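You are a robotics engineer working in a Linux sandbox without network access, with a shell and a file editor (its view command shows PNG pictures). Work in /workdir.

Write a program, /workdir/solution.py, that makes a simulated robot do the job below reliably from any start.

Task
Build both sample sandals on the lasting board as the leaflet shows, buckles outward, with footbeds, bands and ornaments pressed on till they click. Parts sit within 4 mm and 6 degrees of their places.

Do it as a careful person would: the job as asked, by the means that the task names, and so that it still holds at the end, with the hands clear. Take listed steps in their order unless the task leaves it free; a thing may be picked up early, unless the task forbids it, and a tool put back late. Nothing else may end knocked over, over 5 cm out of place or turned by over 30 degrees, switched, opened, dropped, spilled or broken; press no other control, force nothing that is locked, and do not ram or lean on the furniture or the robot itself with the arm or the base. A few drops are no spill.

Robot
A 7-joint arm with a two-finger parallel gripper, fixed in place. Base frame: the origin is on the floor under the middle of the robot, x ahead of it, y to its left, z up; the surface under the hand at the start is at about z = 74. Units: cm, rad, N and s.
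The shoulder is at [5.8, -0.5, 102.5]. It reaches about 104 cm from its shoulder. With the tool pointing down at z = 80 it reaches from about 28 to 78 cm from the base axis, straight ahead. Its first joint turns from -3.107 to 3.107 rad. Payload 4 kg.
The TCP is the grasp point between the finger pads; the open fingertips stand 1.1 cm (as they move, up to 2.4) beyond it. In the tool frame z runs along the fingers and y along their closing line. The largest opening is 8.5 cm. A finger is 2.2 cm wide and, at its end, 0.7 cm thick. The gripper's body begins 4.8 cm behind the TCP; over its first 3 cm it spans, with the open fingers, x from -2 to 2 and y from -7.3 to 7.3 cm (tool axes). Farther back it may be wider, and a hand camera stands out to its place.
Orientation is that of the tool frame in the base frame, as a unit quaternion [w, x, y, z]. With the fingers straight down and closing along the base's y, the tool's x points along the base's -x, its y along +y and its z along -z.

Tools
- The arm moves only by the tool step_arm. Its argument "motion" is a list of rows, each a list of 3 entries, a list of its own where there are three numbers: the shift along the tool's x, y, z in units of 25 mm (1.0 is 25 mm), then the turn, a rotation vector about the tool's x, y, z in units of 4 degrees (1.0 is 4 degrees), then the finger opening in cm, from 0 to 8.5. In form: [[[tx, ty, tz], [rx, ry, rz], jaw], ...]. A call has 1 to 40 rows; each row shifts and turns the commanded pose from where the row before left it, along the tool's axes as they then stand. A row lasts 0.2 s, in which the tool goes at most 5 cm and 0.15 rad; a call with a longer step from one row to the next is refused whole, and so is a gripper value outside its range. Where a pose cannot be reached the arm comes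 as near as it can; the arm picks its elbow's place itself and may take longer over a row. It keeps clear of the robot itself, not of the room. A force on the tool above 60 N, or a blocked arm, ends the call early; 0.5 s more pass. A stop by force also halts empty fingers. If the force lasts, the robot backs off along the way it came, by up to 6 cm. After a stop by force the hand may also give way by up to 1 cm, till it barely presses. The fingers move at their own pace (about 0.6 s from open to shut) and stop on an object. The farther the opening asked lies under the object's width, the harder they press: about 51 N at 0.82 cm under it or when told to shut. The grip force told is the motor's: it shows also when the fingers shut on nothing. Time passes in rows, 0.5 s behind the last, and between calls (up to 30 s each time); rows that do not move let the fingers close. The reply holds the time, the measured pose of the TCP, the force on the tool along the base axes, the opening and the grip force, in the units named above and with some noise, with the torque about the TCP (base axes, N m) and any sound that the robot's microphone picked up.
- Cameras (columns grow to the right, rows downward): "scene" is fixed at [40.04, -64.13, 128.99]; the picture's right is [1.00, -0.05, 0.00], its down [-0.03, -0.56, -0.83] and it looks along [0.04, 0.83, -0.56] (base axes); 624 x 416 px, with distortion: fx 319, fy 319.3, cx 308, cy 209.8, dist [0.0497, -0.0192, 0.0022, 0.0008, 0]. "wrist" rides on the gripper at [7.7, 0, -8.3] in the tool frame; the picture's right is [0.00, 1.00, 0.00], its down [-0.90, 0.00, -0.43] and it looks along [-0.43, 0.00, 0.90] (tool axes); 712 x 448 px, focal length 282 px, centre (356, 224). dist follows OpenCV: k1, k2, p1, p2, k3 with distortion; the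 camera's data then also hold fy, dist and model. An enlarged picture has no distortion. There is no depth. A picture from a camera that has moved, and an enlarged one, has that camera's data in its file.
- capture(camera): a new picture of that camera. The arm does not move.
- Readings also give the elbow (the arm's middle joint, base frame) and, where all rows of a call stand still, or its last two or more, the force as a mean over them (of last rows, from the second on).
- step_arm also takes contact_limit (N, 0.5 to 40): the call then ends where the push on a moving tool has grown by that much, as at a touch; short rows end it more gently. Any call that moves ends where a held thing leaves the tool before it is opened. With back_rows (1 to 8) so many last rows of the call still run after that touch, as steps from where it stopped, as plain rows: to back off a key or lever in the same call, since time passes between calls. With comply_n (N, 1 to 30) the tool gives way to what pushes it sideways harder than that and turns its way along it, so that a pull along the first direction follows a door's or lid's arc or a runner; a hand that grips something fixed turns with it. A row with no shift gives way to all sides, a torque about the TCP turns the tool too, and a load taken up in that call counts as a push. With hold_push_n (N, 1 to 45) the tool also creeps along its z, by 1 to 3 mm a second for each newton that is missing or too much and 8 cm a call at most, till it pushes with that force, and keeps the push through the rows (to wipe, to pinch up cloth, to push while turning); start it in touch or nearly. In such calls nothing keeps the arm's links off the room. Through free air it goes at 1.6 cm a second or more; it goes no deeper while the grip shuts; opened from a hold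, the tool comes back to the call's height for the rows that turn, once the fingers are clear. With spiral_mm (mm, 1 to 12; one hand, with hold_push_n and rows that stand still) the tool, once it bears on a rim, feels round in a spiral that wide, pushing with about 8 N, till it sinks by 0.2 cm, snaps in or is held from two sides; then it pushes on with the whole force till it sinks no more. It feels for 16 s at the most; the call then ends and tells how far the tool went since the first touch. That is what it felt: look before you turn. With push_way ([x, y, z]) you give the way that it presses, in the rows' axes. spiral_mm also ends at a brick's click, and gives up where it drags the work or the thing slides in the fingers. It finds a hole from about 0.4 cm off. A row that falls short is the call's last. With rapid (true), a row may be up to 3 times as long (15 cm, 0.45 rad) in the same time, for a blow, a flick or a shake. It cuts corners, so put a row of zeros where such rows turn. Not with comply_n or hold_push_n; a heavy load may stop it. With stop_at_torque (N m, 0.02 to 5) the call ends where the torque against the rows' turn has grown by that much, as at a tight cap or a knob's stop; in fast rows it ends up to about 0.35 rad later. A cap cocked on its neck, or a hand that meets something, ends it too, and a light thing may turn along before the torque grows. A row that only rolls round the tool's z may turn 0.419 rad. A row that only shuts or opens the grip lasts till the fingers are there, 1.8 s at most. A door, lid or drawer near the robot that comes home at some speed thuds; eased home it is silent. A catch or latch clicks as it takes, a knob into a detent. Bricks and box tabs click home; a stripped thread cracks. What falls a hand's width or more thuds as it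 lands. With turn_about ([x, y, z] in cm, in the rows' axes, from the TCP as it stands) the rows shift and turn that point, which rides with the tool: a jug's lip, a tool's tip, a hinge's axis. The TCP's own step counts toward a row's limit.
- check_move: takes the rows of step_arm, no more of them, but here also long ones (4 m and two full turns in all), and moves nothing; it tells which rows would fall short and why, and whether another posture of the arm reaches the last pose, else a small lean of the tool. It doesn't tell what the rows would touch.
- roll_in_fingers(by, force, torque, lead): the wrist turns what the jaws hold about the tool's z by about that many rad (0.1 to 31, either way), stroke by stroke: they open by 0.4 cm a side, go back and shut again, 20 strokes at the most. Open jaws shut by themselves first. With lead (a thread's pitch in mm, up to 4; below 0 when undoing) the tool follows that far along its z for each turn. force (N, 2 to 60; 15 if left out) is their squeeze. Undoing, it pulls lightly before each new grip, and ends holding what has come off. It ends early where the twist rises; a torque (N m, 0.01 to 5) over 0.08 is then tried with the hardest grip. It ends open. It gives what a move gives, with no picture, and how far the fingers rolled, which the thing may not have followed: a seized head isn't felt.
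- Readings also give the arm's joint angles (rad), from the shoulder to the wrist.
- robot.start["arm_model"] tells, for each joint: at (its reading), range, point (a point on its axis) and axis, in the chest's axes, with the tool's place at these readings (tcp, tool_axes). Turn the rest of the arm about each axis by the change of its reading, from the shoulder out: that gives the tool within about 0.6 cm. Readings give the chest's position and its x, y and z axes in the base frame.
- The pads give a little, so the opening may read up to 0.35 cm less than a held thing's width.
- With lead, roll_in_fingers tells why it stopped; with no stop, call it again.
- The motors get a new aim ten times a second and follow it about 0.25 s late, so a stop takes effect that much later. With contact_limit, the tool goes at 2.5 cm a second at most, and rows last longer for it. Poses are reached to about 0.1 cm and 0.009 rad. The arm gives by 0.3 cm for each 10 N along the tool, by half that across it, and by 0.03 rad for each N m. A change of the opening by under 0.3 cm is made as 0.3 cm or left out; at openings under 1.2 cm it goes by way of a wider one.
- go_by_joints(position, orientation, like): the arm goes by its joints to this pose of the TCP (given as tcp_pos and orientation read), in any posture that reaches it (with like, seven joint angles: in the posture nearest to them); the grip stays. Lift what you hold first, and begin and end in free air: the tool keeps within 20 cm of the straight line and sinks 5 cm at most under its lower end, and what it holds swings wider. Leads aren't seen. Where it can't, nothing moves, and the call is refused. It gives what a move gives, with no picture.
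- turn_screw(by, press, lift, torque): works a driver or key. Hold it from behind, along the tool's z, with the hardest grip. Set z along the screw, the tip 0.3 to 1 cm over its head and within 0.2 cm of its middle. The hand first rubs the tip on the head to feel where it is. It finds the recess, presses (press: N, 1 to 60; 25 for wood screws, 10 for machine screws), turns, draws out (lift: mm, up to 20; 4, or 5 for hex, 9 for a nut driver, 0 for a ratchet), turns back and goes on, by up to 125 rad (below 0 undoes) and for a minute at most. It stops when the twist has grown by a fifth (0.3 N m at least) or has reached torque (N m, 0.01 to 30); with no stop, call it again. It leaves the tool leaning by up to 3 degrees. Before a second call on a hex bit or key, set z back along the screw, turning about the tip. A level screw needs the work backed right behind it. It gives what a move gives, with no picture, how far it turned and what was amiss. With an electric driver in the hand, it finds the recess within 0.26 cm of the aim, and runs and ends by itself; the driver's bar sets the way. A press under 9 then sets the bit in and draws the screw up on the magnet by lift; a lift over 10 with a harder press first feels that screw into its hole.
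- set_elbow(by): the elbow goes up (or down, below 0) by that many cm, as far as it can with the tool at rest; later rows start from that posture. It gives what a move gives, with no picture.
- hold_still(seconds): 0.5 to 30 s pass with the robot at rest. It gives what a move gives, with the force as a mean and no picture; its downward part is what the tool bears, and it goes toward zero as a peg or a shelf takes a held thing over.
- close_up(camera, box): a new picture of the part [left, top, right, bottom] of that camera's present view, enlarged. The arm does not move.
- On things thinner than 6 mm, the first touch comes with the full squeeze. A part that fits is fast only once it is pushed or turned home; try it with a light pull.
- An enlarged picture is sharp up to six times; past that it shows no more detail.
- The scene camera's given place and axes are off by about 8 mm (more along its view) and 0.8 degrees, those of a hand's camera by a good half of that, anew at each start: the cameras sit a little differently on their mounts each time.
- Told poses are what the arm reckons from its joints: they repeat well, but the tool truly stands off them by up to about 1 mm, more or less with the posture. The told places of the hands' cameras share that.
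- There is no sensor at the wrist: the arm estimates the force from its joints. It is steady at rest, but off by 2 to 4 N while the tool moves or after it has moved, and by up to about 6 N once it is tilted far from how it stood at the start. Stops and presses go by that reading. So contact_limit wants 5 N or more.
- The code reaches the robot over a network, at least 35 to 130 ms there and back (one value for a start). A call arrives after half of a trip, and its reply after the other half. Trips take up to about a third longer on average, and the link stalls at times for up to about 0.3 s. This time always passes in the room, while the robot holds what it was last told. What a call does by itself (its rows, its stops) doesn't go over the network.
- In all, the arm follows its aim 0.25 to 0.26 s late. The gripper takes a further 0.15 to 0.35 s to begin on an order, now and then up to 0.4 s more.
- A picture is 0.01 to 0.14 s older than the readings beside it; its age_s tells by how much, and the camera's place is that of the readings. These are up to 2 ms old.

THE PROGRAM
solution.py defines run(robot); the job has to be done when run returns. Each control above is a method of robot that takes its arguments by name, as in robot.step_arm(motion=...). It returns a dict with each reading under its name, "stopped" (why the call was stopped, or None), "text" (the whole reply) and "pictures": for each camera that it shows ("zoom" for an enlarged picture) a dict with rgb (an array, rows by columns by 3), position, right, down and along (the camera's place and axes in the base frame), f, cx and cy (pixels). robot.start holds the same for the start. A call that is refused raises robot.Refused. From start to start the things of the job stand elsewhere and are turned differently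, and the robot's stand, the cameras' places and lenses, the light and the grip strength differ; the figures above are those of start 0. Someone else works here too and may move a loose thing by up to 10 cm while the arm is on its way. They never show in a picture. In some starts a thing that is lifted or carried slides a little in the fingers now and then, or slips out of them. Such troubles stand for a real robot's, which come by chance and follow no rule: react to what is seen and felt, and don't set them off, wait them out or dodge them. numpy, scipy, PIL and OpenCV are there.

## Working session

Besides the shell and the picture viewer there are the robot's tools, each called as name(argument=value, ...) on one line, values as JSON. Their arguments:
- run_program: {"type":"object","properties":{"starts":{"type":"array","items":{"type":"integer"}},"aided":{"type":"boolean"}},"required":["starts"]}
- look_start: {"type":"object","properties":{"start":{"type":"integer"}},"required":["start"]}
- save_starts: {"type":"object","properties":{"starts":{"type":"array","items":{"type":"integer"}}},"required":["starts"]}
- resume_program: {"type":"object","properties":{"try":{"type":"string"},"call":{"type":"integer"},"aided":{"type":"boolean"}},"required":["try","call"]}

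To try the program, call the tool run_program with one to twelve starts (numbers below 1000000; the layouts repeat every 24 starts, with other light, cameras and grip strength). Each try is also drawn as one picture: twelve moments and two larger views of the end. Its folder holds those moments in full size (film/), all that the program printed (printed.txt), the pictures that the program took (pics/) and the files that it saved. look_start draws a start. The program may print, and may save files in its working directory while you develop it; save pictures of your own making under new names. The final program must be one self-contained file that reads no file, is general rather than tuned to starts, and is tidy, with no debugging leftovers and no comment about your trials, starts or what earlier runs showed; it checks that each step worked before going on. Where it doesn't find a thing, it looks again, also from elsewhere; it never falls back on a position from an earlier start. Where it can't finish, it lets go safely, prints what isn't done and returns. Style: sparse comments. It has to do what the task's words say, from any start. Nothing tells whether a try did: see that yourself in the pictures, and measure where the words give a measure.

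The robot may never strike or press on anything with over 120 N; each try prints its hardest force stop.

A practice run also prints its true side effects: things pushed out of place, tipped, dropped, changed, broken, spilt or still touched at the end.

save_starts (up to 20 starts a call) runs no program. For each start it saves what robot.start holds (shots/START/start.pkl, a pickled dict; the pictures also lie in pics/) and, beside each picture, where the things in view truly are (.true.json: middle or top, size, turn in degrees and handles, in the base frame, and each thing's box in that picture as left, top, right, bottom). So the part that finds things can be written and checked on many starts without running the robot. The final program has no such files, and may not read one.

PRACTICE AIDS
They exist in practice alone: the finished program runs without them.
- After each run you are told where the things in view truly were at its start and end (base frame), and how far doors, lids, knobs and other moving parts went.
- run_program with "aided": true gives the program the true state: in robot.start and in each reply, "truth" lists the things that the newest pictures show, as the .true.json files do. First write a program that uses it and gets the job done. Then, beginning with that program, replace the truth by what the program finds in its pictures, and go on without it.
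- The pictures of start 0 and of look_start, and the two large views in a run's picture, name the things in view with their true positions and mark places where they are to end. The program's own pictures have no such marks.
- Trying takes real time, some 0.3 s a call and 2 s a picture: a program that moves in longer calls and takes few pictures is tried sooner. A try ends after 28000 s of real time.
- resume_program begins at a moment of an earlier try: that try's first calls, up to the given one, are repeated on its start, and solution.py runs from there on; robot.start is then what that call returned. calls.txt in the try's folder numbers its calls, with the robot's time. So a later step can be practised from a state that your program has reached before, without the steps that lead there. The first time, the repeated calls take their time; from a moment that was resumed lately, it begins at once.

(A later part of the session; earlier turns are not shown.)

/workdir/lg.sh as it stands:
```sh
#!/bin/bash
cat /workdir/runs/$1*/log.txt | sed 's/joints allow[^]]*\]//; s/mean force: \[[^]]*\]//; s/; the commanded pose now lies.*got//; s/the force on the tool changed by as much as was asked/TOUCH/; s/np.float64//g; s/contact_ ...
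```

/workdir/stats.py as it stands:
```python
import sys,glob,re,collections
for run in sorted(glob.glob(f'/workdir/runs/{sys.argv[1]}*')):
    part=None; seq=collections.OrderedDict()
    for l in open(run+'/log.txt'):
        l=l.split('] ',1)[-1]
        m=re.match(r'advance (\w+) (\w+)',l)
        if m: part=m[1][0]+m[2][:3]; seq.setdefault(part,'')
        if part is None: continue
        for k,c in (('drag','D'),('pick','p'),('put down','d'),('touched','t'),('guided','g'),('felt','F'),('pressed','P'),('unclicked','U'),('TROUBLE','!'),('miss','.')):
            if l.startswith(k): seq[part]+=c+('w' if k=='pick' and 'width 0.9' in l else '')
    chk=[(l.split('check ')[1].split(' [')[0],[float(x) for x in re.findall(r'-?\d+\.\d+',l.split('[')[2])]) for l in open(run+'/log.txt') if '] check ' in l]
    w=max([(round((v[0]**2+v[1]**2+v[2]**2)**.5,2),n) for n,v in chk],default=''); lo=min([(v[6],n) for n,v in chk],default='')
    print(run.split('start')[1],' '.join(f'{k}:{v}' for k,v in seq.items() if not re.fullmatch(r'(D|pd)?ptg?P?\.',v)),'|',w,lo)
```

run_program(starts=[504,505,506,507,508,509,510,511,512,513,514,515])

```text
start 504: the program ran to its end; ended at 986 s after 546 calls; force stops 0; side effects: none; picture: runs/056_start504/film.png
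truly, at the start (base frame, cm): left outsole middle [63.0, 10.5, 75.1], turned 92.0 degrees; left midsole middle [72.7, 58.9, 74.5], turned 88.0 degrees; right outsole middle [62.1, 45.8, 75.1], turned 93.0 degrees; right midsole middle [70.6, 0.4, 74.5], turned 90.0 degrees; left footbed middle [62.9, -18.4, 74.5], turned -37.0 degrees; toe band middle [47.1, 7.7, 75.0], turned 7.0 degrees; flower ornament middle [46.6, 44.9, 74.5], turned -92.0 degrees; buckle band middle [41.3, 54.1, 75.0], turned -56.0 degrees; instep band middle [36.6, 1.7, 75.1], turned 54.0 degrees; concho ornament middle [46.0, 15.3, 74.5], turned 112.0 degrees; right footbed middle [61.8, 74.9, 74.5], turned 46.0 degrees; toe band middle [43.9, 73.1, 75.0], turned 171.0 degrees; flower ornament middle [45.0, 28.5, 74.5], turned 168.0 degrees; buckle band middle [51.4, -0.9, 75.0], turned -91.0 degrees; instep band middle [46.4, 66.1, 75.1], turned 105.0 degrees; concho ornament middle [50.8, 53.7, 74.5], turned -17.0 degrees
truly, at the end (base frame, cm): left outsole middle [62.1, 22.9, 76.7], turned 90.0 degrees; left midsole middle [62.1, 22.9, 76.9], turned 90.0 degrees; right outsole middle [62.1, 33.3, 76.7], turned 90.0 degrees; right midsole middle [62.1, 33.3, 76.9], turned 90.0 degrees; left footbed middle [62.1, 22.9, 78.0], turned 90.0 degrees; toe band middle [55.5, 23.1, 79.8], turned 90.0 degrees; flower ornament middle [55.5, 23.1, 81.8], turned -90.0 degrees; buckle band middle [59.4, 22.7, 80.1], turned 90.0 degrees; instep band middle [63.3, 22.7, 80.8], turned 90.0 degrees; concho ornament middle [63.3, 22.7, 83.8], turned 82.0 degrees; right footbed middle [62.1, 33.3, 78.0], turned 90.0 degrees; toe band middle [55.5, 33.2, 79.8], turned 90.0 degrees; flower ornament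 middle [55.5, 33.2, 81.8], turned 134.0 degrees; buckle band middle [59.4, 33.5, 80.1], turned 90.0 degrees; instep band middle [63.3, 33.5, 80.8], turned 90.0 degrees; concho ornament middle [63.3, 33.5, 83.8], turned -9.0 degrees
right concho: it is not where it was
Both sandals are built.

start 505: the program ran to its end; ended at 893 s after 487 calls; force stops 0; side effects: none; picture: runs/056_start505/film.png
truly, at the start (base frame, cm): left outsole middle [68.3, -4.7, 75.1], turned 91.0 degrees; left midsole middle [70.6, 40.9, 74.5], turned -96.0 degrees; right outsole middle [70.0, 30.0, 75.1], turned 92.0 degrees; right midsole middle [66.8, -16.8, 74.5], turned 85.0 degrees; left footbed middle [71.2, -31.2, 74.5], turned 103.0 degrees; toe band middle [53.2, -3.9, 76.0], turned 121.0 degrees; flower ornament middle [39.5, 41.1, 74.5], turned -6.0 degrees; buckle band middle [51.2, 60.5, 75.0], turned -168.0 degrees; instep band middle [69.9, -38.0, 75.2], turned -172.0 degrees; concho ornament middle [41.5, -14.4, 74.5], turned 82.0 degrees; right footbed middle [75.6, 60.5, 74.5], turned 99.0 degrees; toe band middle [51.7, 45.7, 75.0], turned 84.0 degrees; flower ornament middle [50.0, 23.0, 74.5], turned 124.0 degrees; buckle band middle [48.5, -12.9, 75.0], turned -40.0 degrees; instep band middle [39.7, 52.0, 75.1], turned 145.0 degrees; concho ornament middle [53.6, 33.1, 74.5], turned 84.0 degrees
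truly, at the end (base frame, cm): left outsole middle [67.1, 7.8, 76.7], turned 90.0 degrees; left midsole middle [67.2, 7.8, 76.9], turned 90.0 degrees; right outsole middle [67.2, 18.3, 76.7], turned 90.0 degrees; right midsole middle [67.2, 18.3, 76.9], turned 89.0 degrees; left footbed middle [67.1, 7.8, 78.0], turned 89.0 degrees; toe band middle [60.5, 8.1, 79.8], turned -91.0 degrees; flower ornament middle [60.5, 8.1, 81.8], turned -46.0 degrees; buckle band middle [64.4, 7.7, 80.1], turned 89.0 degrees; instep band middle [68.3, 7.7, 80.8], turned 89.0 degrees; concho ornament middle [68.3, 7.7, 83.8], turned 161.0 degrees; right footbed middle [67.2, 18.3, 78.0], turned 89.0 degrees; toe band middle [60.5, 18.2, 79.8], turned 89.0 degrees; flower ornament middle [60.5, 18.2, 81.8], turned 89.0 degrees; buckle band middle [64.4, 18.5, 80.1], turned 89.0 degrees; instep band middle [68.3, 18.5, 80.8], turned 89.0 degrees; concho ornament middle [68.3, 18.5, 83.8], turned 83.0 degrees
right midsole: the arm stopped in row 1: the held thing left the tool; the commanded pose is now the measured one
Both sandals are built.

start 506: the program ran to its end; ended at 1016 s after 560 calls; force stops 0; side effects: sp toe r on the floor; picture: runs/056_start506/film.png
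truly, at the start (base frame, cm): left outsole middle [64.9, 4.9, 75.1], turned 85.0 degrees; left midsole middle [59.8, 53.3, 74.5], turned 82.0 degrees; right outsole middle [65.6, 40.5, 75.1], turned 90.0 degrees; right midsole middle [63.4, -7.0, 74.5], turned 88.0 degrees; left footbed middle [76.8, -23.1, 74.5], turned -119.0 degrees; toe band middle [45.2, 6.0, 76.0], turned 87.0 degrees; flower ornament middle [46.5, 23.7, 74.5], turned 94.0 degrees; buckle band middle [37.9, 61.7, 75.0], turned 141.0 degrees; instep band middle [50.9, -19.8, 75.1], turned -137.0 degrees; concho ornament middle [50.2, 6.6, 74.5], turned 87.0 degrees; right footbed middle [56.1, 67.1, 74.5], turned -105.0 degrees; toe band middle [42.3, 50.5, 75.0], turned -12.0 degrees; buckle band middle [47.7, -9.2, 75.0], turned -74.0 degrees; instep band middle [28.7, 56.1, 75.1], turned 83.0 degrees; concho ornament middle [48.0, 39.7, 74.5], turned 18.0 degrees; leaflet middle [32.0, 22.8, 87.3], turned 91.0 degrees
truly, at the end (base frame, cm): left outsole middle [62.1, 17.8, 76.7], turned 90.0 degrees; left midsole middle [62.1, 17.9, 76.9], turned 90.0 degrees; right outsole middle [62.2, 28.2, 76.7], turned 90.0 degrees; right midsole middle [62.1, 28.3, 76.9], turned 90.0 degrees; left footbed middle [62.1, 17.8, 78.0], turned 90.0 degrees; toe band middle [55.4, 18.1, 79.8], turned 90.0 degrees; flower ornament middle [46.5, 23.7, 74.5], turned 94.0 degrees; buckle band middle [59.3, 17.7, 80.1], turned 90.0 degrees; instep band middle [63.2, 17.7, 80.8], turned 90.0 degrees; concho ornament middle [50.2, 6.6, 74.5], turned 87.0 degrees; right footbed middle [62.2, 28.2, 78.0], turned 90.0 degrees; toe band middle [-9.5, 33.1, 2.0], turned -145.0 degrees; flower ornament middle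 [36.6, -3.9, 74.5], turned -28.0 degrees; buckle band middle [59.4, 28.4, 80.1], turned 90.0 degrees; instep band middle [63.3, 28.4, 80.8], turned 90.0 degrees; concho ornament middle [48.0, 39.7, 74.5], turned 18.0 degrees
left outsole: the arm stopped on its way: the held thing left the tool; the commanded pose is now the measured one
right toe band: the arm stopped on its way: the held thing left the tool; the commanded pose is now the measured one
right toe band: it was not found
right toe band: it was not found
right toe band: it was not found
right toe band: it was not found
Traceback (most recent call last):
  File "solution.py", line 2329, in run
    builder.add(part)
    ~~~~~~~~~~~^^^^^^
  File "solution.py", line 1920, in add
    raise Trouble(f'the {part.name} would not go on')
<run_path>.Trouble: the right toe band would not go on
Stopped: the right toe band would not go on.
Not done: right toe band, left concho, right concho, left flower, right flower.

start 507: the program ran to its end; ended at 946 s after 523 calls; force stops 0; side effects: none; picture: runs/056_start507/film.png
truly, at the start (base frame, cm): left outsole middle [9.3, -60.5, 75.1], turned 2.0 degrees; left midsole middle [59.2, -60.8, 74.5], turned -16.0 degrees; right outsole middle [44.8, -59.1, 75.1], turned -1.0 degrees; right midsole middle [-0.5, -57.5, 74.5], turned -1.0 degrees; left footbed middle [-12.5, -67.2, 74.5], turned 16.0 degrees; toe band middle [12.3, -44.7, 76.0], turned -24.0 degrees; flower ornament middle [54.5, -32.8, 74.5], turned 2.0 degrees; buckle band middle [56.6, -42.5, 75.0], turned -51.0 degrees; instep band middle [-17.2, -43.4, 75.1], turned -145.0 degrees; concho ornament middle [18.8, -39.7, 74.5], turned 167.0 degrees; right footbed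 middle [74.3, -56.0, 74.5], turned 179.0 degrees; toe band middle [67.5, -37.4, 75.0], turned -104.0 degrees; flower ornament middle [2.0, -40.5, 74.5], turned 119.0 degrees; buckle band middle [-4.7, -41.4, 75.0], turned 1.0 degrees; instep band middle [76.4, -34.7, 75.1], turned -83.0 degrees; concho ornament middle [48.6, -39.5, 74.5], turned -33.0 degrees
truly, at the end (base frame, cm): left outsole middle [22.8, -57.2, 76.7], turned 0.0 degrees; left midsole middle [22.8, -57.1, 76.9], turned 0.0 degrees; right outsole middle [33.3, -57.2, 76.7], turned 0.0 degrees; right midsole middle [33.3, -57.1, 76.9], turned 0.0 degrees; left footbed middle [22.8, -57.2, 78.0], turned 1.0 degrees; toe band middle [22.9, -50.5, 79.8], turned 1.0 degrees; flower ornament middle [22.9, -50.5, 81.8], turned -89.0 degrees; buckle band middle [22.6, -54.4, 80.1], turned 0.0 degrees; instep band middle [22.6, -58.3, 80.8], turned 0.0 degrees; concho ornament middle [22.6, -58.3, 83.8], turned 127.0 degrees; right footbed middle [33.3, -57.2, 78.0], turned 0.0 degrees; toe band middle [33.1, -50.5, 79.8], turned 0.0 degrees; flower ornament middle [33.1, -50.5, 81.8], turned 0.0 degrees; buckle band middle [33.4, -54.4, 80.1], turned 0.0 degrees; instep band middle [33.4, -58.3, 80.8], turned 0.0 degrees; concho ornament middle [33.4, -58.3, 83.8], turned -64.0 degrees
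right outsole: it is not where it was
right footbed: it cannot be put on as it is held
right footbed: it cannot be put on as it is held
Both sandals are built.

start 508: the program ran to its end; ended at 924 s after 512 calls; force stops 0; side effects: none; picture: runs/056_start508/film.png
truly, at the start (base frame, cm): left outsole middle [67.7, 4.6, 75.1], turned 87.0 degrees; left midsole middle [70.2, 52.0, 74.5], turned 93.0 degrees; right outsole middle [69.4, 40.7, 75.1], turned 87.0 degrees; right midsole middle [70.3, -5.4, 74.5], turned 89.0 degrees; left footbed middle [68.4, -22.5, 74.5], turned 5.0 degrees; toe band middle [51.5, 7.9, 75.0], turned -32.0 degrees; flower ornament middle [50.3, 24.9, 74.5], turned -167.0 degrees; buckle band middle [37.2, 54.5, 75.0], turned -176.0 degrees; instep band middle [53.1, -11.7, 75.1], turned -24.0 degrees; concho ornament middle [54.5, 36.7, 74.5], turned -125.0 degrees; right footbed middle [74.4, 64.4, 74.5], turned 86.0 degrees; toe band middle [49.2, 52.9, 75.0], turned 139.0 degrees; flower ornament middle [51.8, 0.6, 74.5], turned 177.0 degrees; buckle band middle [57.1, -22.9, 75.0], turned 28.0 degrees; instep band middle [44.7, 62.7, 75.1], turned 64.0 degrees; concho ornament middle [49.5, 41.4, 74.5], turned 108.0 degrees
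truly, at the end (base frame, cm): left outsole middle [67.1, 17.7, 76.7], turned 91.0 degrees; left midsole middle [67.2, 17.7, 76.9], turned 91.0 degrees; right outsole middle [67.1, 28.3, 76.7], turned 90.0 degrees; right midsole middle [67.0, 28.3, 76.9], turned 90.0 degrees; left footbed middle [67.1, 17.7, 78.0], turned 91.0 degrees; toe band middle [60.5, 17.8, 79.8], turned 91.0 degrees; flower ornament middle [60.5, 17.8, 81.8], turned -179.0 degrees; buckle band middle [64.4, 17.5, 80.1], turned 91.0 degrees; instep band middle [68.3, 17.6, 80.8], turned 91.0 degrees; concho ornament middle [68.3, 17.6, 83.8], turned -124.0 degrees; right footbed middle [67.1, 28.3, 78.0], turned 90.0 degrees; toe band middle [60.4, 28.1, 79.8], turned 90.0 degrees; flower ornament middle [60.4, 28.1, 81.8], turned 135.0 degrees; buckle band middle [64.3, 28.4, 80.1], turned 91.0 degrees; instep band middle [68.2, 28.5, 80.8], turned 90.0 degrees; concho ornament middle [68.2, 28.5, 83.8], turned 137.0 degrees
Both sandals are built.

start 509: the program ran to its end; ended at 945 s after 509 calls; force stops 0; side effects: none; picture: runs/056_start509/film.png
truly, at the start (base frame, cm): left outsole middle [64.8, -4.5, 75.1], turned 82.0 degrees; left midsole middle [63.5, 41.5, 74.5], turned 90.0 degrees; right outsole middle [66.0, 31.8, 75.1], turned 89.0 degrees; right midsole middle [62.9, -16.1, 74.5], turned -90.0 degrees; left footbed middle [65.7, -30.1, 74.5], turned 95.0 degrees; toe band middle [46.3, -13.3, 75.0], turned 104.0 degrees; flower ornament middle [48.1, -1.9, 74.5], turned 136.0 degrees; buckle band middle [54.7, 53.4, 75.0], turned -21.0 degrees; instep band middle [47.5, -30.4, 75.1], turned -108.0 degrees; concho ornament middle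 [48.0, -20.5, 74.5], turned -28.0 degrees; right footbed middle [71.2, 56.0, 74.5], turned -120.0 degrees; toe band middle [46.6, 39.7, 75.0], turned -118.0 degrees; flower ornament middle [45.2, 7.1, 74.5], turned -138.0 degrees; buckle band middle [34.8, -14.2, 75.0], turned -153.0 degrees; instep band middle [28.0, 51.2, 75.1], turned -64.0 degrees; concho ornament middle [45.7, 30.6, 74.5], turned -9.0 degrees
truly, at the end (base frame, cm): left outsole middle [62.1, 7.7, 76.7], turned 90.0 degrees; left midsole middle [62.1, 7.6, 76.9], turned 90.0 degrees; right outsole middle [62.1, 18.4, 76.7], turned 90.0 degrees; right midsole middle [62.1, 18.4, 76.9], turned 90.0 degrees; left footbed middle [62.1, 7.7, 78.0], turned 91.0 degrees; toe band middle [55.5, 7.8, 79.8], turned -90.0 degrees; flower ornament middle [55.5, 7.8, 81.8], turned 136.0 degrees; buckle band middle [59.4, 7.5, 80.1], turned 91.0 degrees; instep band middle [63.3, 7.5, 80.8], turned 91.0 degrees; concho ornament middle [63.3, 7.5, 83.8], turned -12.0 degrees; right footbed middle [62.1, 18.4, 78.0], turned 90.0 degrees; toe band middle [55.5, 18.2, 79.8], turned 90.0 degrees; flower ornament middle [55.5, 18.2, 81.8], turned 180.0 degrees; buckle band middle [59.3, 18.5, 80.1], turned 90.0 degrees; instep band middle [63.3, 18.5, 80.8], turned 90.0 degrees; concho ornament middle [63.3, 18.5, 83.8], turned -39.0 degrees
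right buckle band: the arm stopped on its way: the held thing left the tool; the commanded pose is now the measured one
right flower: the arm stopped in row 5: the held thing left the tool; the commanded pose is now the measured one
Both sandals are built.

start 510: the program ran to its end; ended at 877 s after 474 calls; force stops 0; side effects: none; picture: runs/056_start510/film.png
truly, at the start (base frame, cm): left outsole middle [67.8, 1.4, 75.1], turned 92.0 degrees; left midsole middle [67.5, 46.5, 74.5], turned 89.0 degrees; right outsole middle [69.8, 36.4, 75.1], turned 91.0 degrees; right midsole middle [70.0, -10.1, 74.5], turned 88.0 degrees; left footbed middle [72.5, -20.6, 74.5], turned 91.0 degrees; toe band middle [52.1, -5.1, 75.0], turned 74.0 degrees; flower ornament middle [51.2, 48.6, 74.5], turned 73.0 degrees; buckle band middle [47.3, 60.9, 75.0], turned 55.0 degrees; instep band middle [61.3, -34.2, 75.1], turned -94.0 degrees; concho ornament middle [50.2, 26.1, 74.5], turned 56.0 degrees; right footbed middle [67.9, 64.4, 74.5], turned 177.0 degrees; toe band middle [43.3, 50.5, 75.0], turned -54.0 degrees; flower ornament middle [44.1, -7.2, 74.5], turned 155.0 degrees; buckle band middle [52.7, -27.1, 75.0], turned 10.0 degrees; instep band middle [53.0, 36.0, 75.1], turned -146.0 degrees; concho ornament middle [52.2, 53.8, 74.5], turned -102.0 degrees
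truly, at the end (base frame, cm): left outsole middle [67.2, 12.8, 76.7], turned 90.0 degrees; left midsole middle [67.1, 12.8, 76.9], turned 90.0 degrees; right outsole middle [67.2, 23.3, 76.7], turned 90.0 degrees; right midsole middle [67.2, 23.4, 76.9], turned 90.0 degrees; left footbed middle [67.2, 12.8, 78.0], turned 90.0 degrees; toe band middle [60.5, 13.1, 79.8], turned -90.0 degrees; flower ornament middle [60.5, 13.1, 81.8], turned 45.0 degrees; buckle band middle [64.4, 12.7, 80.1], turned 90.0 degrees; instep band middle [68.3, 12.7, 80.8], turned 90.0 degrees; concho ornament middle [68.3, 12.7, 83.8], turned 41.0 degrees; right footbed middle [67.2, 23.3, 78.0], turned 89.0 degrees; toe band middle [60.5, 23.2, 79.8], turned 89.0 degrees; flower ornament middle [60.5, 23.2, 81.8], turned -136.0 degrees; buckle band middle [64.4, 23.5, 80.1], turned 89.0 degrees; instep band middle [68.3, 23.5, 80.8], turned 89.0 degrees; concho ornament middle [68.3, 23.5, 83.8], turned -148.0 degrees
left buckle band: the fingers came down on something
Both sandals are built.

start 511: the program ran to its end; ended at 909 s after 517 calls; force stops 0; side effects: none; picture: runs/056_start511/film.png
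truly, at the start (base frame, cm): left outsole middle [73.4, 1.5, 75.1], turned 92.0 degrees; left midsole middle [66.6, 48.7, 74.5], turned 91.0 degrees; right outsole middle [68.0, 35.5, 75.1], turned 88.0 degrees; right midsole middle [72.0, -9.5, 74.5], turned 84.0 degrees; left footbed middle [62.4, -19.8, 74.5], turned 88.0 degrees; toe band middle [52.4, 0.5, 76.0], turned 98.0 degrees; flower ornament middle [49.7, 22.3, 74.5], turned 73.0 degrees; buckle band middle [49.9, 46.2, 75.0], turned -82.0 degrees; instep band middle [55.5, -32.7, 75.1], turned 143.0 degrees; concho ornament middle [49.8, 16.6, 74.5], turned 160.0 degrees; right footbed middle [67.8, 58.2, 74.5], turned 90.0 degrees; toe band middle [53.0, 35.2, 75.0], turned 63.0 degrees; flower ornament middle [53.7, -10.1, 74.5], turned 123.0 degrees; buckle band middle [72.2, -30.3, 75.0], turned 79.0 degrees; instep band middle [63.9, 70.3, 75.1], turned 95.0 degrees; concho ornament middle [49.8, 27.0, 74.5], turned 90.0 degrees
truly, at the end (base frame, cm): left outsole middle [67.2, 12.8, 76.7], turned 90.0 degrees; left midsole middle [67.2, 12.8, 76.9], turned 90.0 degrees; right outsole middle [67.1, 23.2, 76.7], turned 90.0 degrees; right midsole middle [67.1, 23.2, 76.9], turned 90.0 degrees; left footbed middle [67.2, 12.8, 78.0], turned 89.0 degrees; toe band middle [60.5, 13.1, 79.8], turned 90.0 degrees; flower ornament middle [60.5, 13.1, 81.8], turned 45.0 degrees; buckle band middle [64.4, 12.7, 80.1], turned 89.0 degrees; instep band middle [68.3, 12.6, 80.8], turned 90.0 degrees; concho ornament middle [68.3, 12.6, 83.8], turned 113.0 degrees; right footbed middle [67.1, 23.2, 78.0], turned 90.0 degrees; toe band middle [60.5, 23.0, 79.8], turned 90.0 degrees; flower ornament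 middle [60.5, 23.0, 81.8], turned 90.0 degrees; buckle band middle [64.3, 23.4, 80.1], turned 90.0 degrees; instep band middle [68.3, 23.4, 80.8], turned 90.0 degrees; concho ornament middle [68.3, 23.4, 83.8], turned 50.0 degrees
right midsole: the arm stopped in row 5: the held thing left the tool; the commanded pose is now the measured one
right instep band: it is not where it was
Both sandals are built.

start 512: the program ran to its end; ended at 978 s after 523 calls; force stops 0; side effects: none; picture: runs/056_start512/film.png
truly, at the start (base frame, cm): left outsole middle [69.3, 4.9, 75.1], turned 88.0 degrees; left midsole middle [68.4, 50.0, 74.5], turned 92.0 degrees; right outsole middle [67.5, 40.1, 75.1], turned 92.0 degrees; right midsole middle [65.8, -5.7, 74.5], turned 93.0 degrees; left footbed middle [67.8, -15.7, 74.5], turned 90.0 degrees; toe band middle [52.1, 6.4, 75.0], turned 147.0 degrees; flower ornament middle [49.5, 24.1, 74.5], turned 9.0 degrees; buckle band middle [41.9, 60.0, 75.0], turned 6.0 degrees; instep band middle [68.6, -30.3, 75.1], turned 52.0 degrees; concho ornament middle [50.3, 14.0, 74.5], turned 77.0 degrees; right footbed middle [63.8, 63.4, 74.5], turned 85.0 degrees; toe band middle [46.6, 48.8, 75.0], turned 178.0 degrees; flower ornament middle [51.3, 30.4, 74.5], turned 89.0 degrees; buckle band middle [43.3, -4.2, 75.0], turned -135.0 degrees; instep band middle [35.1, 49.1, 75.1], turned -84.0 degrees; concho ornament middle [52.9, 46.9, 74.5], turned -62.0 degrees
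truly, at the end (base frame, cm): left outsole middle [67.1, 17.7, 76.7], turned 91.0 degrees; left midsole middle [67.0, 17.7, 76.9], turned 91.0 degrees; right outsole middle [67.2, 28.3, 76.7], turned 90.0 degrees; right midsole middle [67.2, 28.4, 76.9], turned 89.0 degrees; left footbed middle [67.1, 17.7, 78.0], turned 91.0 degrees; toe band middle [60.4, 17.8, 79.8], turned 91.0 degrees; flower ornament middle [60.4, 17.8, 81.8], turned 1.0 degrees; buckle band middle [64.3, 17.5, 80.1], turned 91.0 degrees; instep band middle [68.2, 17.6, 80.8], turned 91.0 degrees; concho ornament middle [68.2, 17.6, 83.8], turned 82.0 degrees; right footbed middle [67.2, 28.3, 78.0], turned 89.0 degrees; toe band middle [60.5, 28.2, 79.8], turned 89.0 degrees; flower ornament middle [60.5, 28.2, 81.8], turned 89.0 degrees; buckle band middle [64.4, 28.5, 80.1], turned 89.0 degrees; instep band middle [68.3, 28.5, 80.8], turned 89.0 degrees; concho ornament middle [68.3, 28.5, 83.8], turned -63.0 degrees
Both sandals are built.

start 513: the program ran to its end; ended at 870 s after 467 calls; force stops 0; side effects: none; picture: runs/056_start513/film.png
truly, at the start (base frame, cm): left outsole middle [72.1, -5.2, 75.1], turned 92.0 degrees; left midsole middle [63.7, 41.6, 74.5], turned 94.0 degrees; right outsole middle [73.1, 30.9, 75.1], turned 93.0 degrees; right midsole middle [69.1, -15.8, 74.5], turned 86.0 degrees; left footbed middle [61.1, -39.5, 74.5], turned -97.0 degrees; toe band middle [53.8, -4.4, 75.0], turned -67.0 degrees; flower ornament middle [56.1, 28.9, 74.5], turned 77.0 degrees; buckle band middle [40.6, 46.9, 75.0], turned -95.0 degrees; instep band middle [73.5, -25.9, 75.1], turned -12.0 degrees; concho ornament middle [51.2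, 2.4, 74.5], turned -94.0 degrees; right footbed middle [73.8, 60.8, 74.5], turned 30.0 degrees; toe band middle [48.3, 49.3, 75.0], turned -88.0 degrees; flower ornament middle [50.2, 18.9, 74.5], turned 112.0 degrees; buckle band middle [50.9, -13.8, 75.0], turned -174.0 degrees; instep band middle [50.4, 57.3, 75.1], turned 1.0 degrees; concho ornament middle [51.1, 33.3, 74.5], turned -172.0 degrees
truly, at the end (base frame, cm): left outsole middle [67.1, 7.8, 76.7], turned 90.0 degrees; left midsole middle [67.2, 7.8, 76.9], turned 90.0 degrees; right outsole middle [67.0, 18.3, 76.7], turned 90.0 degrees; right midsole middle [67.0, 18.3, 76.9], turned 90.0 degrees; left footbed middle [67.1, 7.8, 78.0], turned 90.0 degrees; toe band middle [60.5, 8.1, 79.8], turned 90.0 degrees; flower ornament middle [60.5, 8.1, 81.8], turned 45.0 degrees; buckle band middle [64.4, 7.7, 80.1], turned 90.0 degrees; instep band middle [68.3, 7.7, 80.8], turned 90.0 degrees; concho ornament middle [68.3, 7.7, 83.8], turned -59.0 degrees; right footbed middle [67.0, 18.3, 78.0], turned 90.0 degrees; toe band middle [60.4, 18.0, 79.8], turned 90.0 degrees; flower ornament middle [60.4, 18.0, 81.8], turned 90.0 degrees; buckle band middle [64.2, 18.4, 80.1], turned 90.0 degrees; instep band middle [68.2, 18.4, 80.8], turned 90.0 degrees; concho ornament middle [68.2, 18.4, 83.8], turned -172.0 degrees
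left outsole: it is not where it was
Both sandals are built.

start 514: the program ran to its end; ended at 1082 s after 1524 calls; force stops 0; side effects: none; picture: runs/056_start514/film.png
truly, at the start (base frame, cm): left outsole middle [67.5, -0.9, 75.1], turned 91.0 degrees; left midsole middle [70.9, 48.9, 74.5], turned 110.0 degrees; right outsole middle [70.0, 34.8, 75.1], turned 87.0 degrees; right midsole middle [70.4, -14.2, 74.5], turned 89.0 degrees; left footbed middle [77.6, -29.7, 74.5], turned 79.0 degrees; toe band middle [51.4, -4.9, 75.0], turned -15.0 degrees; flower ornament middle [51.0, 13.3, 74.5], turned 99.0 degrees; buckle band middle [44.9, 50.2, 75.0], turned -167.0 degrees; instep band middle [55.8, -24.4, 75.1], turned -101.0 degrees; concho ornament middle [50.6, -13.5, 74.5], turned -180.0 degrees; right footbed middle [58.0, 67.6, 74.5], turned -59.0 degrees; toe band middle [54.2, 36.4, 75.0], turned -79.0 degrees; flower ornament middle [50.3, 1.5, 74.5], turned 73.0 degrees; buckle band middle [42.4, -7.2, 75.0], turned -152.0 degrees; instep band middle [52.9, 46.2, 75.1], turned -172.0 degrees; concho ornament middle [50.2, 25.2, 74.5], turned 89.0 degrees
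truly, at the end (base frame, cm): left outsole middle [67.1, 12.8, 76.7], turned 90.0 degrees; left midsole middle [67.0, 12.8, 76.9], turned 90.0 degrees; right outsole middle [67.0, 23.2, 76.7], turned 90.0 degrees; right midsole middle [67.1, 23.3, 76.9], turned 90.0 degrees; left footbed middle [67.1, 12.8, 78.0], turned 90.0 degrees; toe band middle [60.4, 13.0, 79.8], turned -90.0 degrees; flower ornament middle [60.4, 13.0, 81.8], turned 90.0 degrees; buckle band middle [64.3, 12.7, 80.1], turned 90.0 degrees; instep band middle [68.2, 12.6, 80.8], turned 90.0 degrees; concho ornament middle [68.2, 12.6, 83.8], turned -116.0 degrees; right footbed middle [67.0, 23.2, 78.0], turned 90.0 degrees; toe band middle [60.4, 23.0, 79.8], turned 90.0 degrees; flower ornament middle [60.4, 23.0, 81.8], turned 45.0 degrees; buckle band middle [64.3, 23.4, 80.1], turned 90.0 degrees; instep band middle [68.2, 23.4, 80.8], turned 90.0 degrees; concho ornament middle [68.2, 23.4, 83.8], turned 64.0 degrees
right instep band: the fingers missed it
Both sandals are built.

start 515: the program ran to its end; ended at 1080 s after 564 calls; force stops 0; side effects: none; picture: runs/056_start515/film.png
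truly, at the start (base frame, cm): left outsole middle [70.3, -0.2, 75.1], turned 92.0 degrees; left midsole middle [66.8, 46.8, 74.5], turned 93.0 degrees; right outsole middle [73.3, 36.9, 75.1], turned 91.0 degrees; right midsole middle [70.3, -10.3, 74.5], turned 89.0 degrees; left footbed middle [70.8, -27.3, 74.5], turned 143.0 degrees; toe band middle [44.3, -9.0, 75.0], turned 75.0 degrees; flower ornament middle [50.1, 29.0, 74.5], turned 92.0 degrees; buckle band middle [53.8, 56.9, 75.0], turned -175.0 degrees; instep band middle [53.6, -25.4, 75.1], turned -152.0 degrees; concho ornament middle [51.2, 9.8, 74.5], turned 172.0 degrees; right footbed middle [71.8, 59.8, 74.5], turned -107.0 degrees; toe band middle [50.5, 35.1, 76.0], turned 105.0 degrees; flower ornament middle [55.0, 3.7, 74.5], turned -33.0 degrees; buckle band middle [52.9, -13.1, 75.0], turned 70.0 degrees; instep band middle [39.5, 52.0, 75.1], turned 175.0 degrees; concho ornament middle [45.7, 47.0, 74.5], turned 21.0 degrees
truly, at the end (base frame, cm): left outsole middle [67.0, 12.7, 76.7], turned 90.0 degrees; left midsole middle [67.0, 12.7, 76.9], turned 90.0 degrees; right outsole middle [67.2, 23.2, 76.7], turned 90.0 degrees; right midsole middle [67.2, 23.2, 76.9], turned 90.0 degrees; left footbed middle [67.0, 12.7, 78.0], turned 90.0 degrees; toe band middle [60.4, 13.0, 79.8], turned 90.0 degrees; flower ornament middle [60.4, 13.0, 81.8], turned 90.0 degrees; buckle band middle [64.2, 12.6, 80.1], turned 90.0 degrees; instep band middle [68.2, 12.6, 80.8], turned 90.0 degrees; concho ornament middle [68.2, 12.6, 83.8], turned -174.0 degrees; right footbed middle [67.2, 23.2, 78.0], turned 90.0 degrees; toe band middle [60.5, 23.0, 79.8], turned 90.0 degrees; flower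 ornament middle [60.5, 23.0, 81.8], turned -89.0 degrees; buckle band middle [64.4, 23.4, 80.1], turned 90.0 degrees; instep band middle [68.3, 23.4, 80.8], turned 90.0 degrees; concho ornament middle [68.3, 23.4, 83.8], turned -34.0 degrees
left outsole: it is not where it was
left footbed: the arm stopped in row 5: the held thing left the tool; the commanded pose is now the measured one
left buckle band: it is not where it was
Both sandals are built.
```

```bash
cd /workdir; ./lg.sh 056_start506 | grep -n -B22 -A4 "TROUBLE the arm stopped on its way" | cut -c1-200 | tail -60; python3 stats.py 056
```

```text
43-[33] identify right toe band (42.63,52.44,75.00 y168.5 t90.0) 0.97
44-[33]     swing [0.6, 0.78, -0.05, 1.28, -0.55, 1.09, 1.72] -> [0.81, 0.85, 0.0, 1.13, -0.58, 1.07, 1.54] [39.8, 57.3, 90.9]
45-[35] view 16
46-[35] identify left buckle band (36.50,59.98,75.00 y-38.4 t90.0) 0.99
47-[35]     swing [0.8, 0.85, -0.04, 1.13, -0.54, 1.07, 1.52] -> [0.99, 0.74, 0.0, 1.26, -0.39, 1.1, 1.53] [29.5, 55.1, 91.5]
48-[37] view 17
49-[37] identify right instep band (25.73,56.49,75.10 y-97.2 t90.0) 0.96
50-[37] CHECKPOINT survey
51-[37] advance left outsole (64.93,4.93,74.00 y85.1 t0.0) direct 0.96 here 0.48 final 0.48
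52-[37] pick [ 2.6  -0.18  2.19] width 5.59 lean 0.0
53-[38]  s 3  [29.55, 55.11, 91.5] F [-0.8, -0.3, 0.8] gap 6.99 0.3   
54-[38]     swing [0.97, 0.74, -0.04, 1.26, -0.36, 1.09, 1.52] -> [0.07, 0.92, 0.0, 1.11, 0.0, 1.1, -0.12] [67.5, 4.5, 82.7]
55-[40] view 18
56-[40] sight (64.93,4.93,74.00 y85.1 t0.0) (64.80,5.00,74.00 y85.1 t0.0) 0.85
57-[41]  s 1  [67.37, 4.54, 81.69] F [-0.5, 2.1, 2.3] gap 6.99 0.0  
58-[42]  s 14 {'cl': 6} [67.4, 4.64, 76.2] F [0.7, 1.8, 2.3] gap 6.99 0.0  
59-[43]  s 3  [67.43, 4.61, 76.37] F [-0.3, 1.3, 4.9] gap 5.0 16.8   
60-[44]  s 5  [67.43, 4.63, 82.75] F [1.1, 2.3, -1.8] gap 4.96 16.0  
61-[44] hover [ 0.2 -7.5 -8. ]
62-[44]     swing [0.08, 0.92, 0.01, 1.12, -0.01, 1.1, -0.12] -> [0.07, 0.87, 0.0, 1.06, -0.0, 1.21, -0.13] [67.4, 4.4, 87.8]
63-[45]     swing [0.07, 0.87, 0.01, 1.06, -0.01, 1.21, -0.12] -> [0.4, 0.94, 0.0, 0.96, -0.0, 1.24, -0.37] [64.6, 25.2, 86.1]
64-[46]     go_by_joints 0  [64.73, 25.03, 86.04] F [0.6, 0.2, 1.7] gap 4.64 0.1 the held thing left the tool; the commanded pose is now the measured one stopped: the held thing left the tool; the com
65:[46] TROUBLE the arm stopped on its way: the held thing left the tool; the commanded pose is now the measured one
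66-[47]  s 2  [64.68, 25.0, 89.01] F [0.2, 1.4, 0.0] gap 4.64 0.0  
67-[47] CHECKPOINT left outsole
68-[48]  s 3  [64.68, 25.0, 89.03] F [0.0, 1.3, -0.1] gap 8.51 0.1   
69-[48]     swing [0.4, 0.92, 0.0, 0.92, 0.0, 1.31, -0.36] -> [0.33, 0.57, 0.0, 1.12, -0.17, 1.15, 0.5] [64.5, 24.7, 105.4]
--
597-[396] view 77
598-[396] in hand 0 [0.06 -0.01 -0.04 | -0.1 -0.1 -0.0] 0.98
599-[397]  s 2  [31.65, 54.09, 79.21] F [-1.3, 1.0, 0.9] gap 6.08 35.6  
600-[398]  s 6 {'cl': 6} [31.66, 54.14, 76.76] F [0.6, 0.1, 3.1] gap 6.08 35.5  
601-[399]  s 6 {'cl': 6} [31.65, 54.15, 76.21] F [-0.2, 0.0, 6.4] gap 6.08 35.1  
602-[400]  s 3  [31.65, 54.11, 76.04] F [-0.3, 0.7, 2.1] gap 7.49 0.1   
603-[401]  s 4  [31.66, 54.12, 82.52] F [0.3, 1.3, -0.3] gap 7.49 0.0  
604-[401] CHECKPOINT right toe band
605-[401] advance right toe band (30.41,54.43,75.00 y-105.0 t90.0) direct 2.18 here 0.0 final 0.0
606-[401] pick [1.28 0.   3.03] width 6.08 lean 48.0
607-[402]  s 3  [31.65, 54.13, 82.52] F [0.6, 1.7, -0.3] gap 7.49 0.0   
608-[402]     swing [1.14, 0.88, -0.04, 1.22, 0.12, 1.03, 1.65] -> [1.16, 0.82, 0.0, 1.17, 0.07, 1.14, 1.69] [31.8, 54.1, 87.5]
609-[403]     swing [1.16, 0.82, 0.0, 1.17, 0.07, 1.14, 1.69] -> [0.77, 1.25, 0.0, 0.73, -0.69, 1.66, 2.23] [33.3, 53.6, 82.8]
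610-[405] view 78
611-[405] sight (30.41,54.43,75.00 y-105.0 t90.0) (30.41,54.55,75.00 y-104.8 t90.0) 0.97
612-[406]  s 1  [33.31, 53.79, 81.77] F [-1.1, -1.5, 0.4] gap 7.49 0.0  
613-[407]  s 14 {'cl': 6} [33.3, 53.79, 76.36] F [-1.1, -1.9, -0.9] gap 7.49 0.0  
614-[408]  s 3  [33.35, 53.8, 76.39] F [-1.0, -2.0, 0.0] gap 6.08 31.6   
615-[409]  s 5  [33.3, 53.73, 82.88] F [-0.9, -1.4, -0.2] gap 5.87 2.2  
616-[409] hover [-5.6 -0.  -1.8]
617-[409]     swing [0.75, 1.25, -0.04, 0.72, -0.65, 1.66, 2.22] -> [1.16, 0.82, 0.0, 1.17, 0.07, 1.14, 1.69] [31.8, 54.1, 87.5]
618-[410]     go_by_joints 0  [33.29, 53.74, 82.86] F [-1.2, -1.4, -0.5] gap 5.07 0.0 the held thing left the tool; the commanded pose is now the measured one heard: thud, thud stopped: the held thing
619:[410] TROUBLE the arm stopped on its way: the held thing left the tool; the commanded pose is now the measured one
620-[411]  s 2  [33.29, 53.76, 85.87] F [-2.2, -1.4, -2.1] gap 5.07 0.1  
621-[411] CHECKPOINT right toe band
622-[412]  s 3  [33.29, 53.76, 85.92] F [-2.4, -1.5, -1.7] gap 8.47 0.2   
623-[412]     swing [0.75, 1.21, -0.05, 0.71, -0.65, 1.69, 2.18] -> [1.1, 0.77, 0.0, 0.71, -0.06, 1.82, 2.82] [29.6, 50.2, 105.0]
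504 rfoo:DDDDptP. lins:pwdptg. rcon:p!ptP. | (0.25, 'left buckle band') (0.78, 'right buckle band')
505 rmid:p!pt. | (0.24, 'right toe band') (0.71, 'left instep band')
506 lout:p!pt. lins:pdptPU.. rtoe:pdp!!!!! |  
507 rout:p!Dpt. rfoo:DDp!p!ptP. | (0.36, 'right buckle band') (0.77, 'right buckle band')
508 rfoo:DptP.. rins:pwdptP. | (0.36, 'right buckle band') (0.79, 'right instep band')
509 rfoo:DDptP. rbuc:pd!pdptP. rflo:p!ptP. | (0.43, 'right buckle band') (0.74, 'right concho')
510 lbuc:pwdp!pdptP. rbuc:pwdptP. | (0.24, 'right buckle band') (0.79, 'right buckle band')
511 rmid:p!ptg. rins:pwdp!pwdptgP. rcon:ptgF. | (0.22, 'left toe band') (0.8, 'right concho')
512 rfoo:DDptP.. rins:pwdptP. rbuc:pwdptP. rtoe:pdptPU.. | (0.25, 'right toe band') (0.62, 'right concho')
513 lout:p!pt. rfoo:DDptP. | (0.27, 'left buckle band') (0.75, 'left buckle band')
514 rins:p!pdptP. rtoe:pdptPUtP. | (0.21, 'right instep band') (0.72, 'right concho')
515 lout:p!pt. lfoo:p!ptP. rfoo:DDptP. lbuc:p!pdptP. ltoe:pwdptP. rflo:ptgF. | (0.19, 'right toe band') (0.73, 'left buckle band')
```

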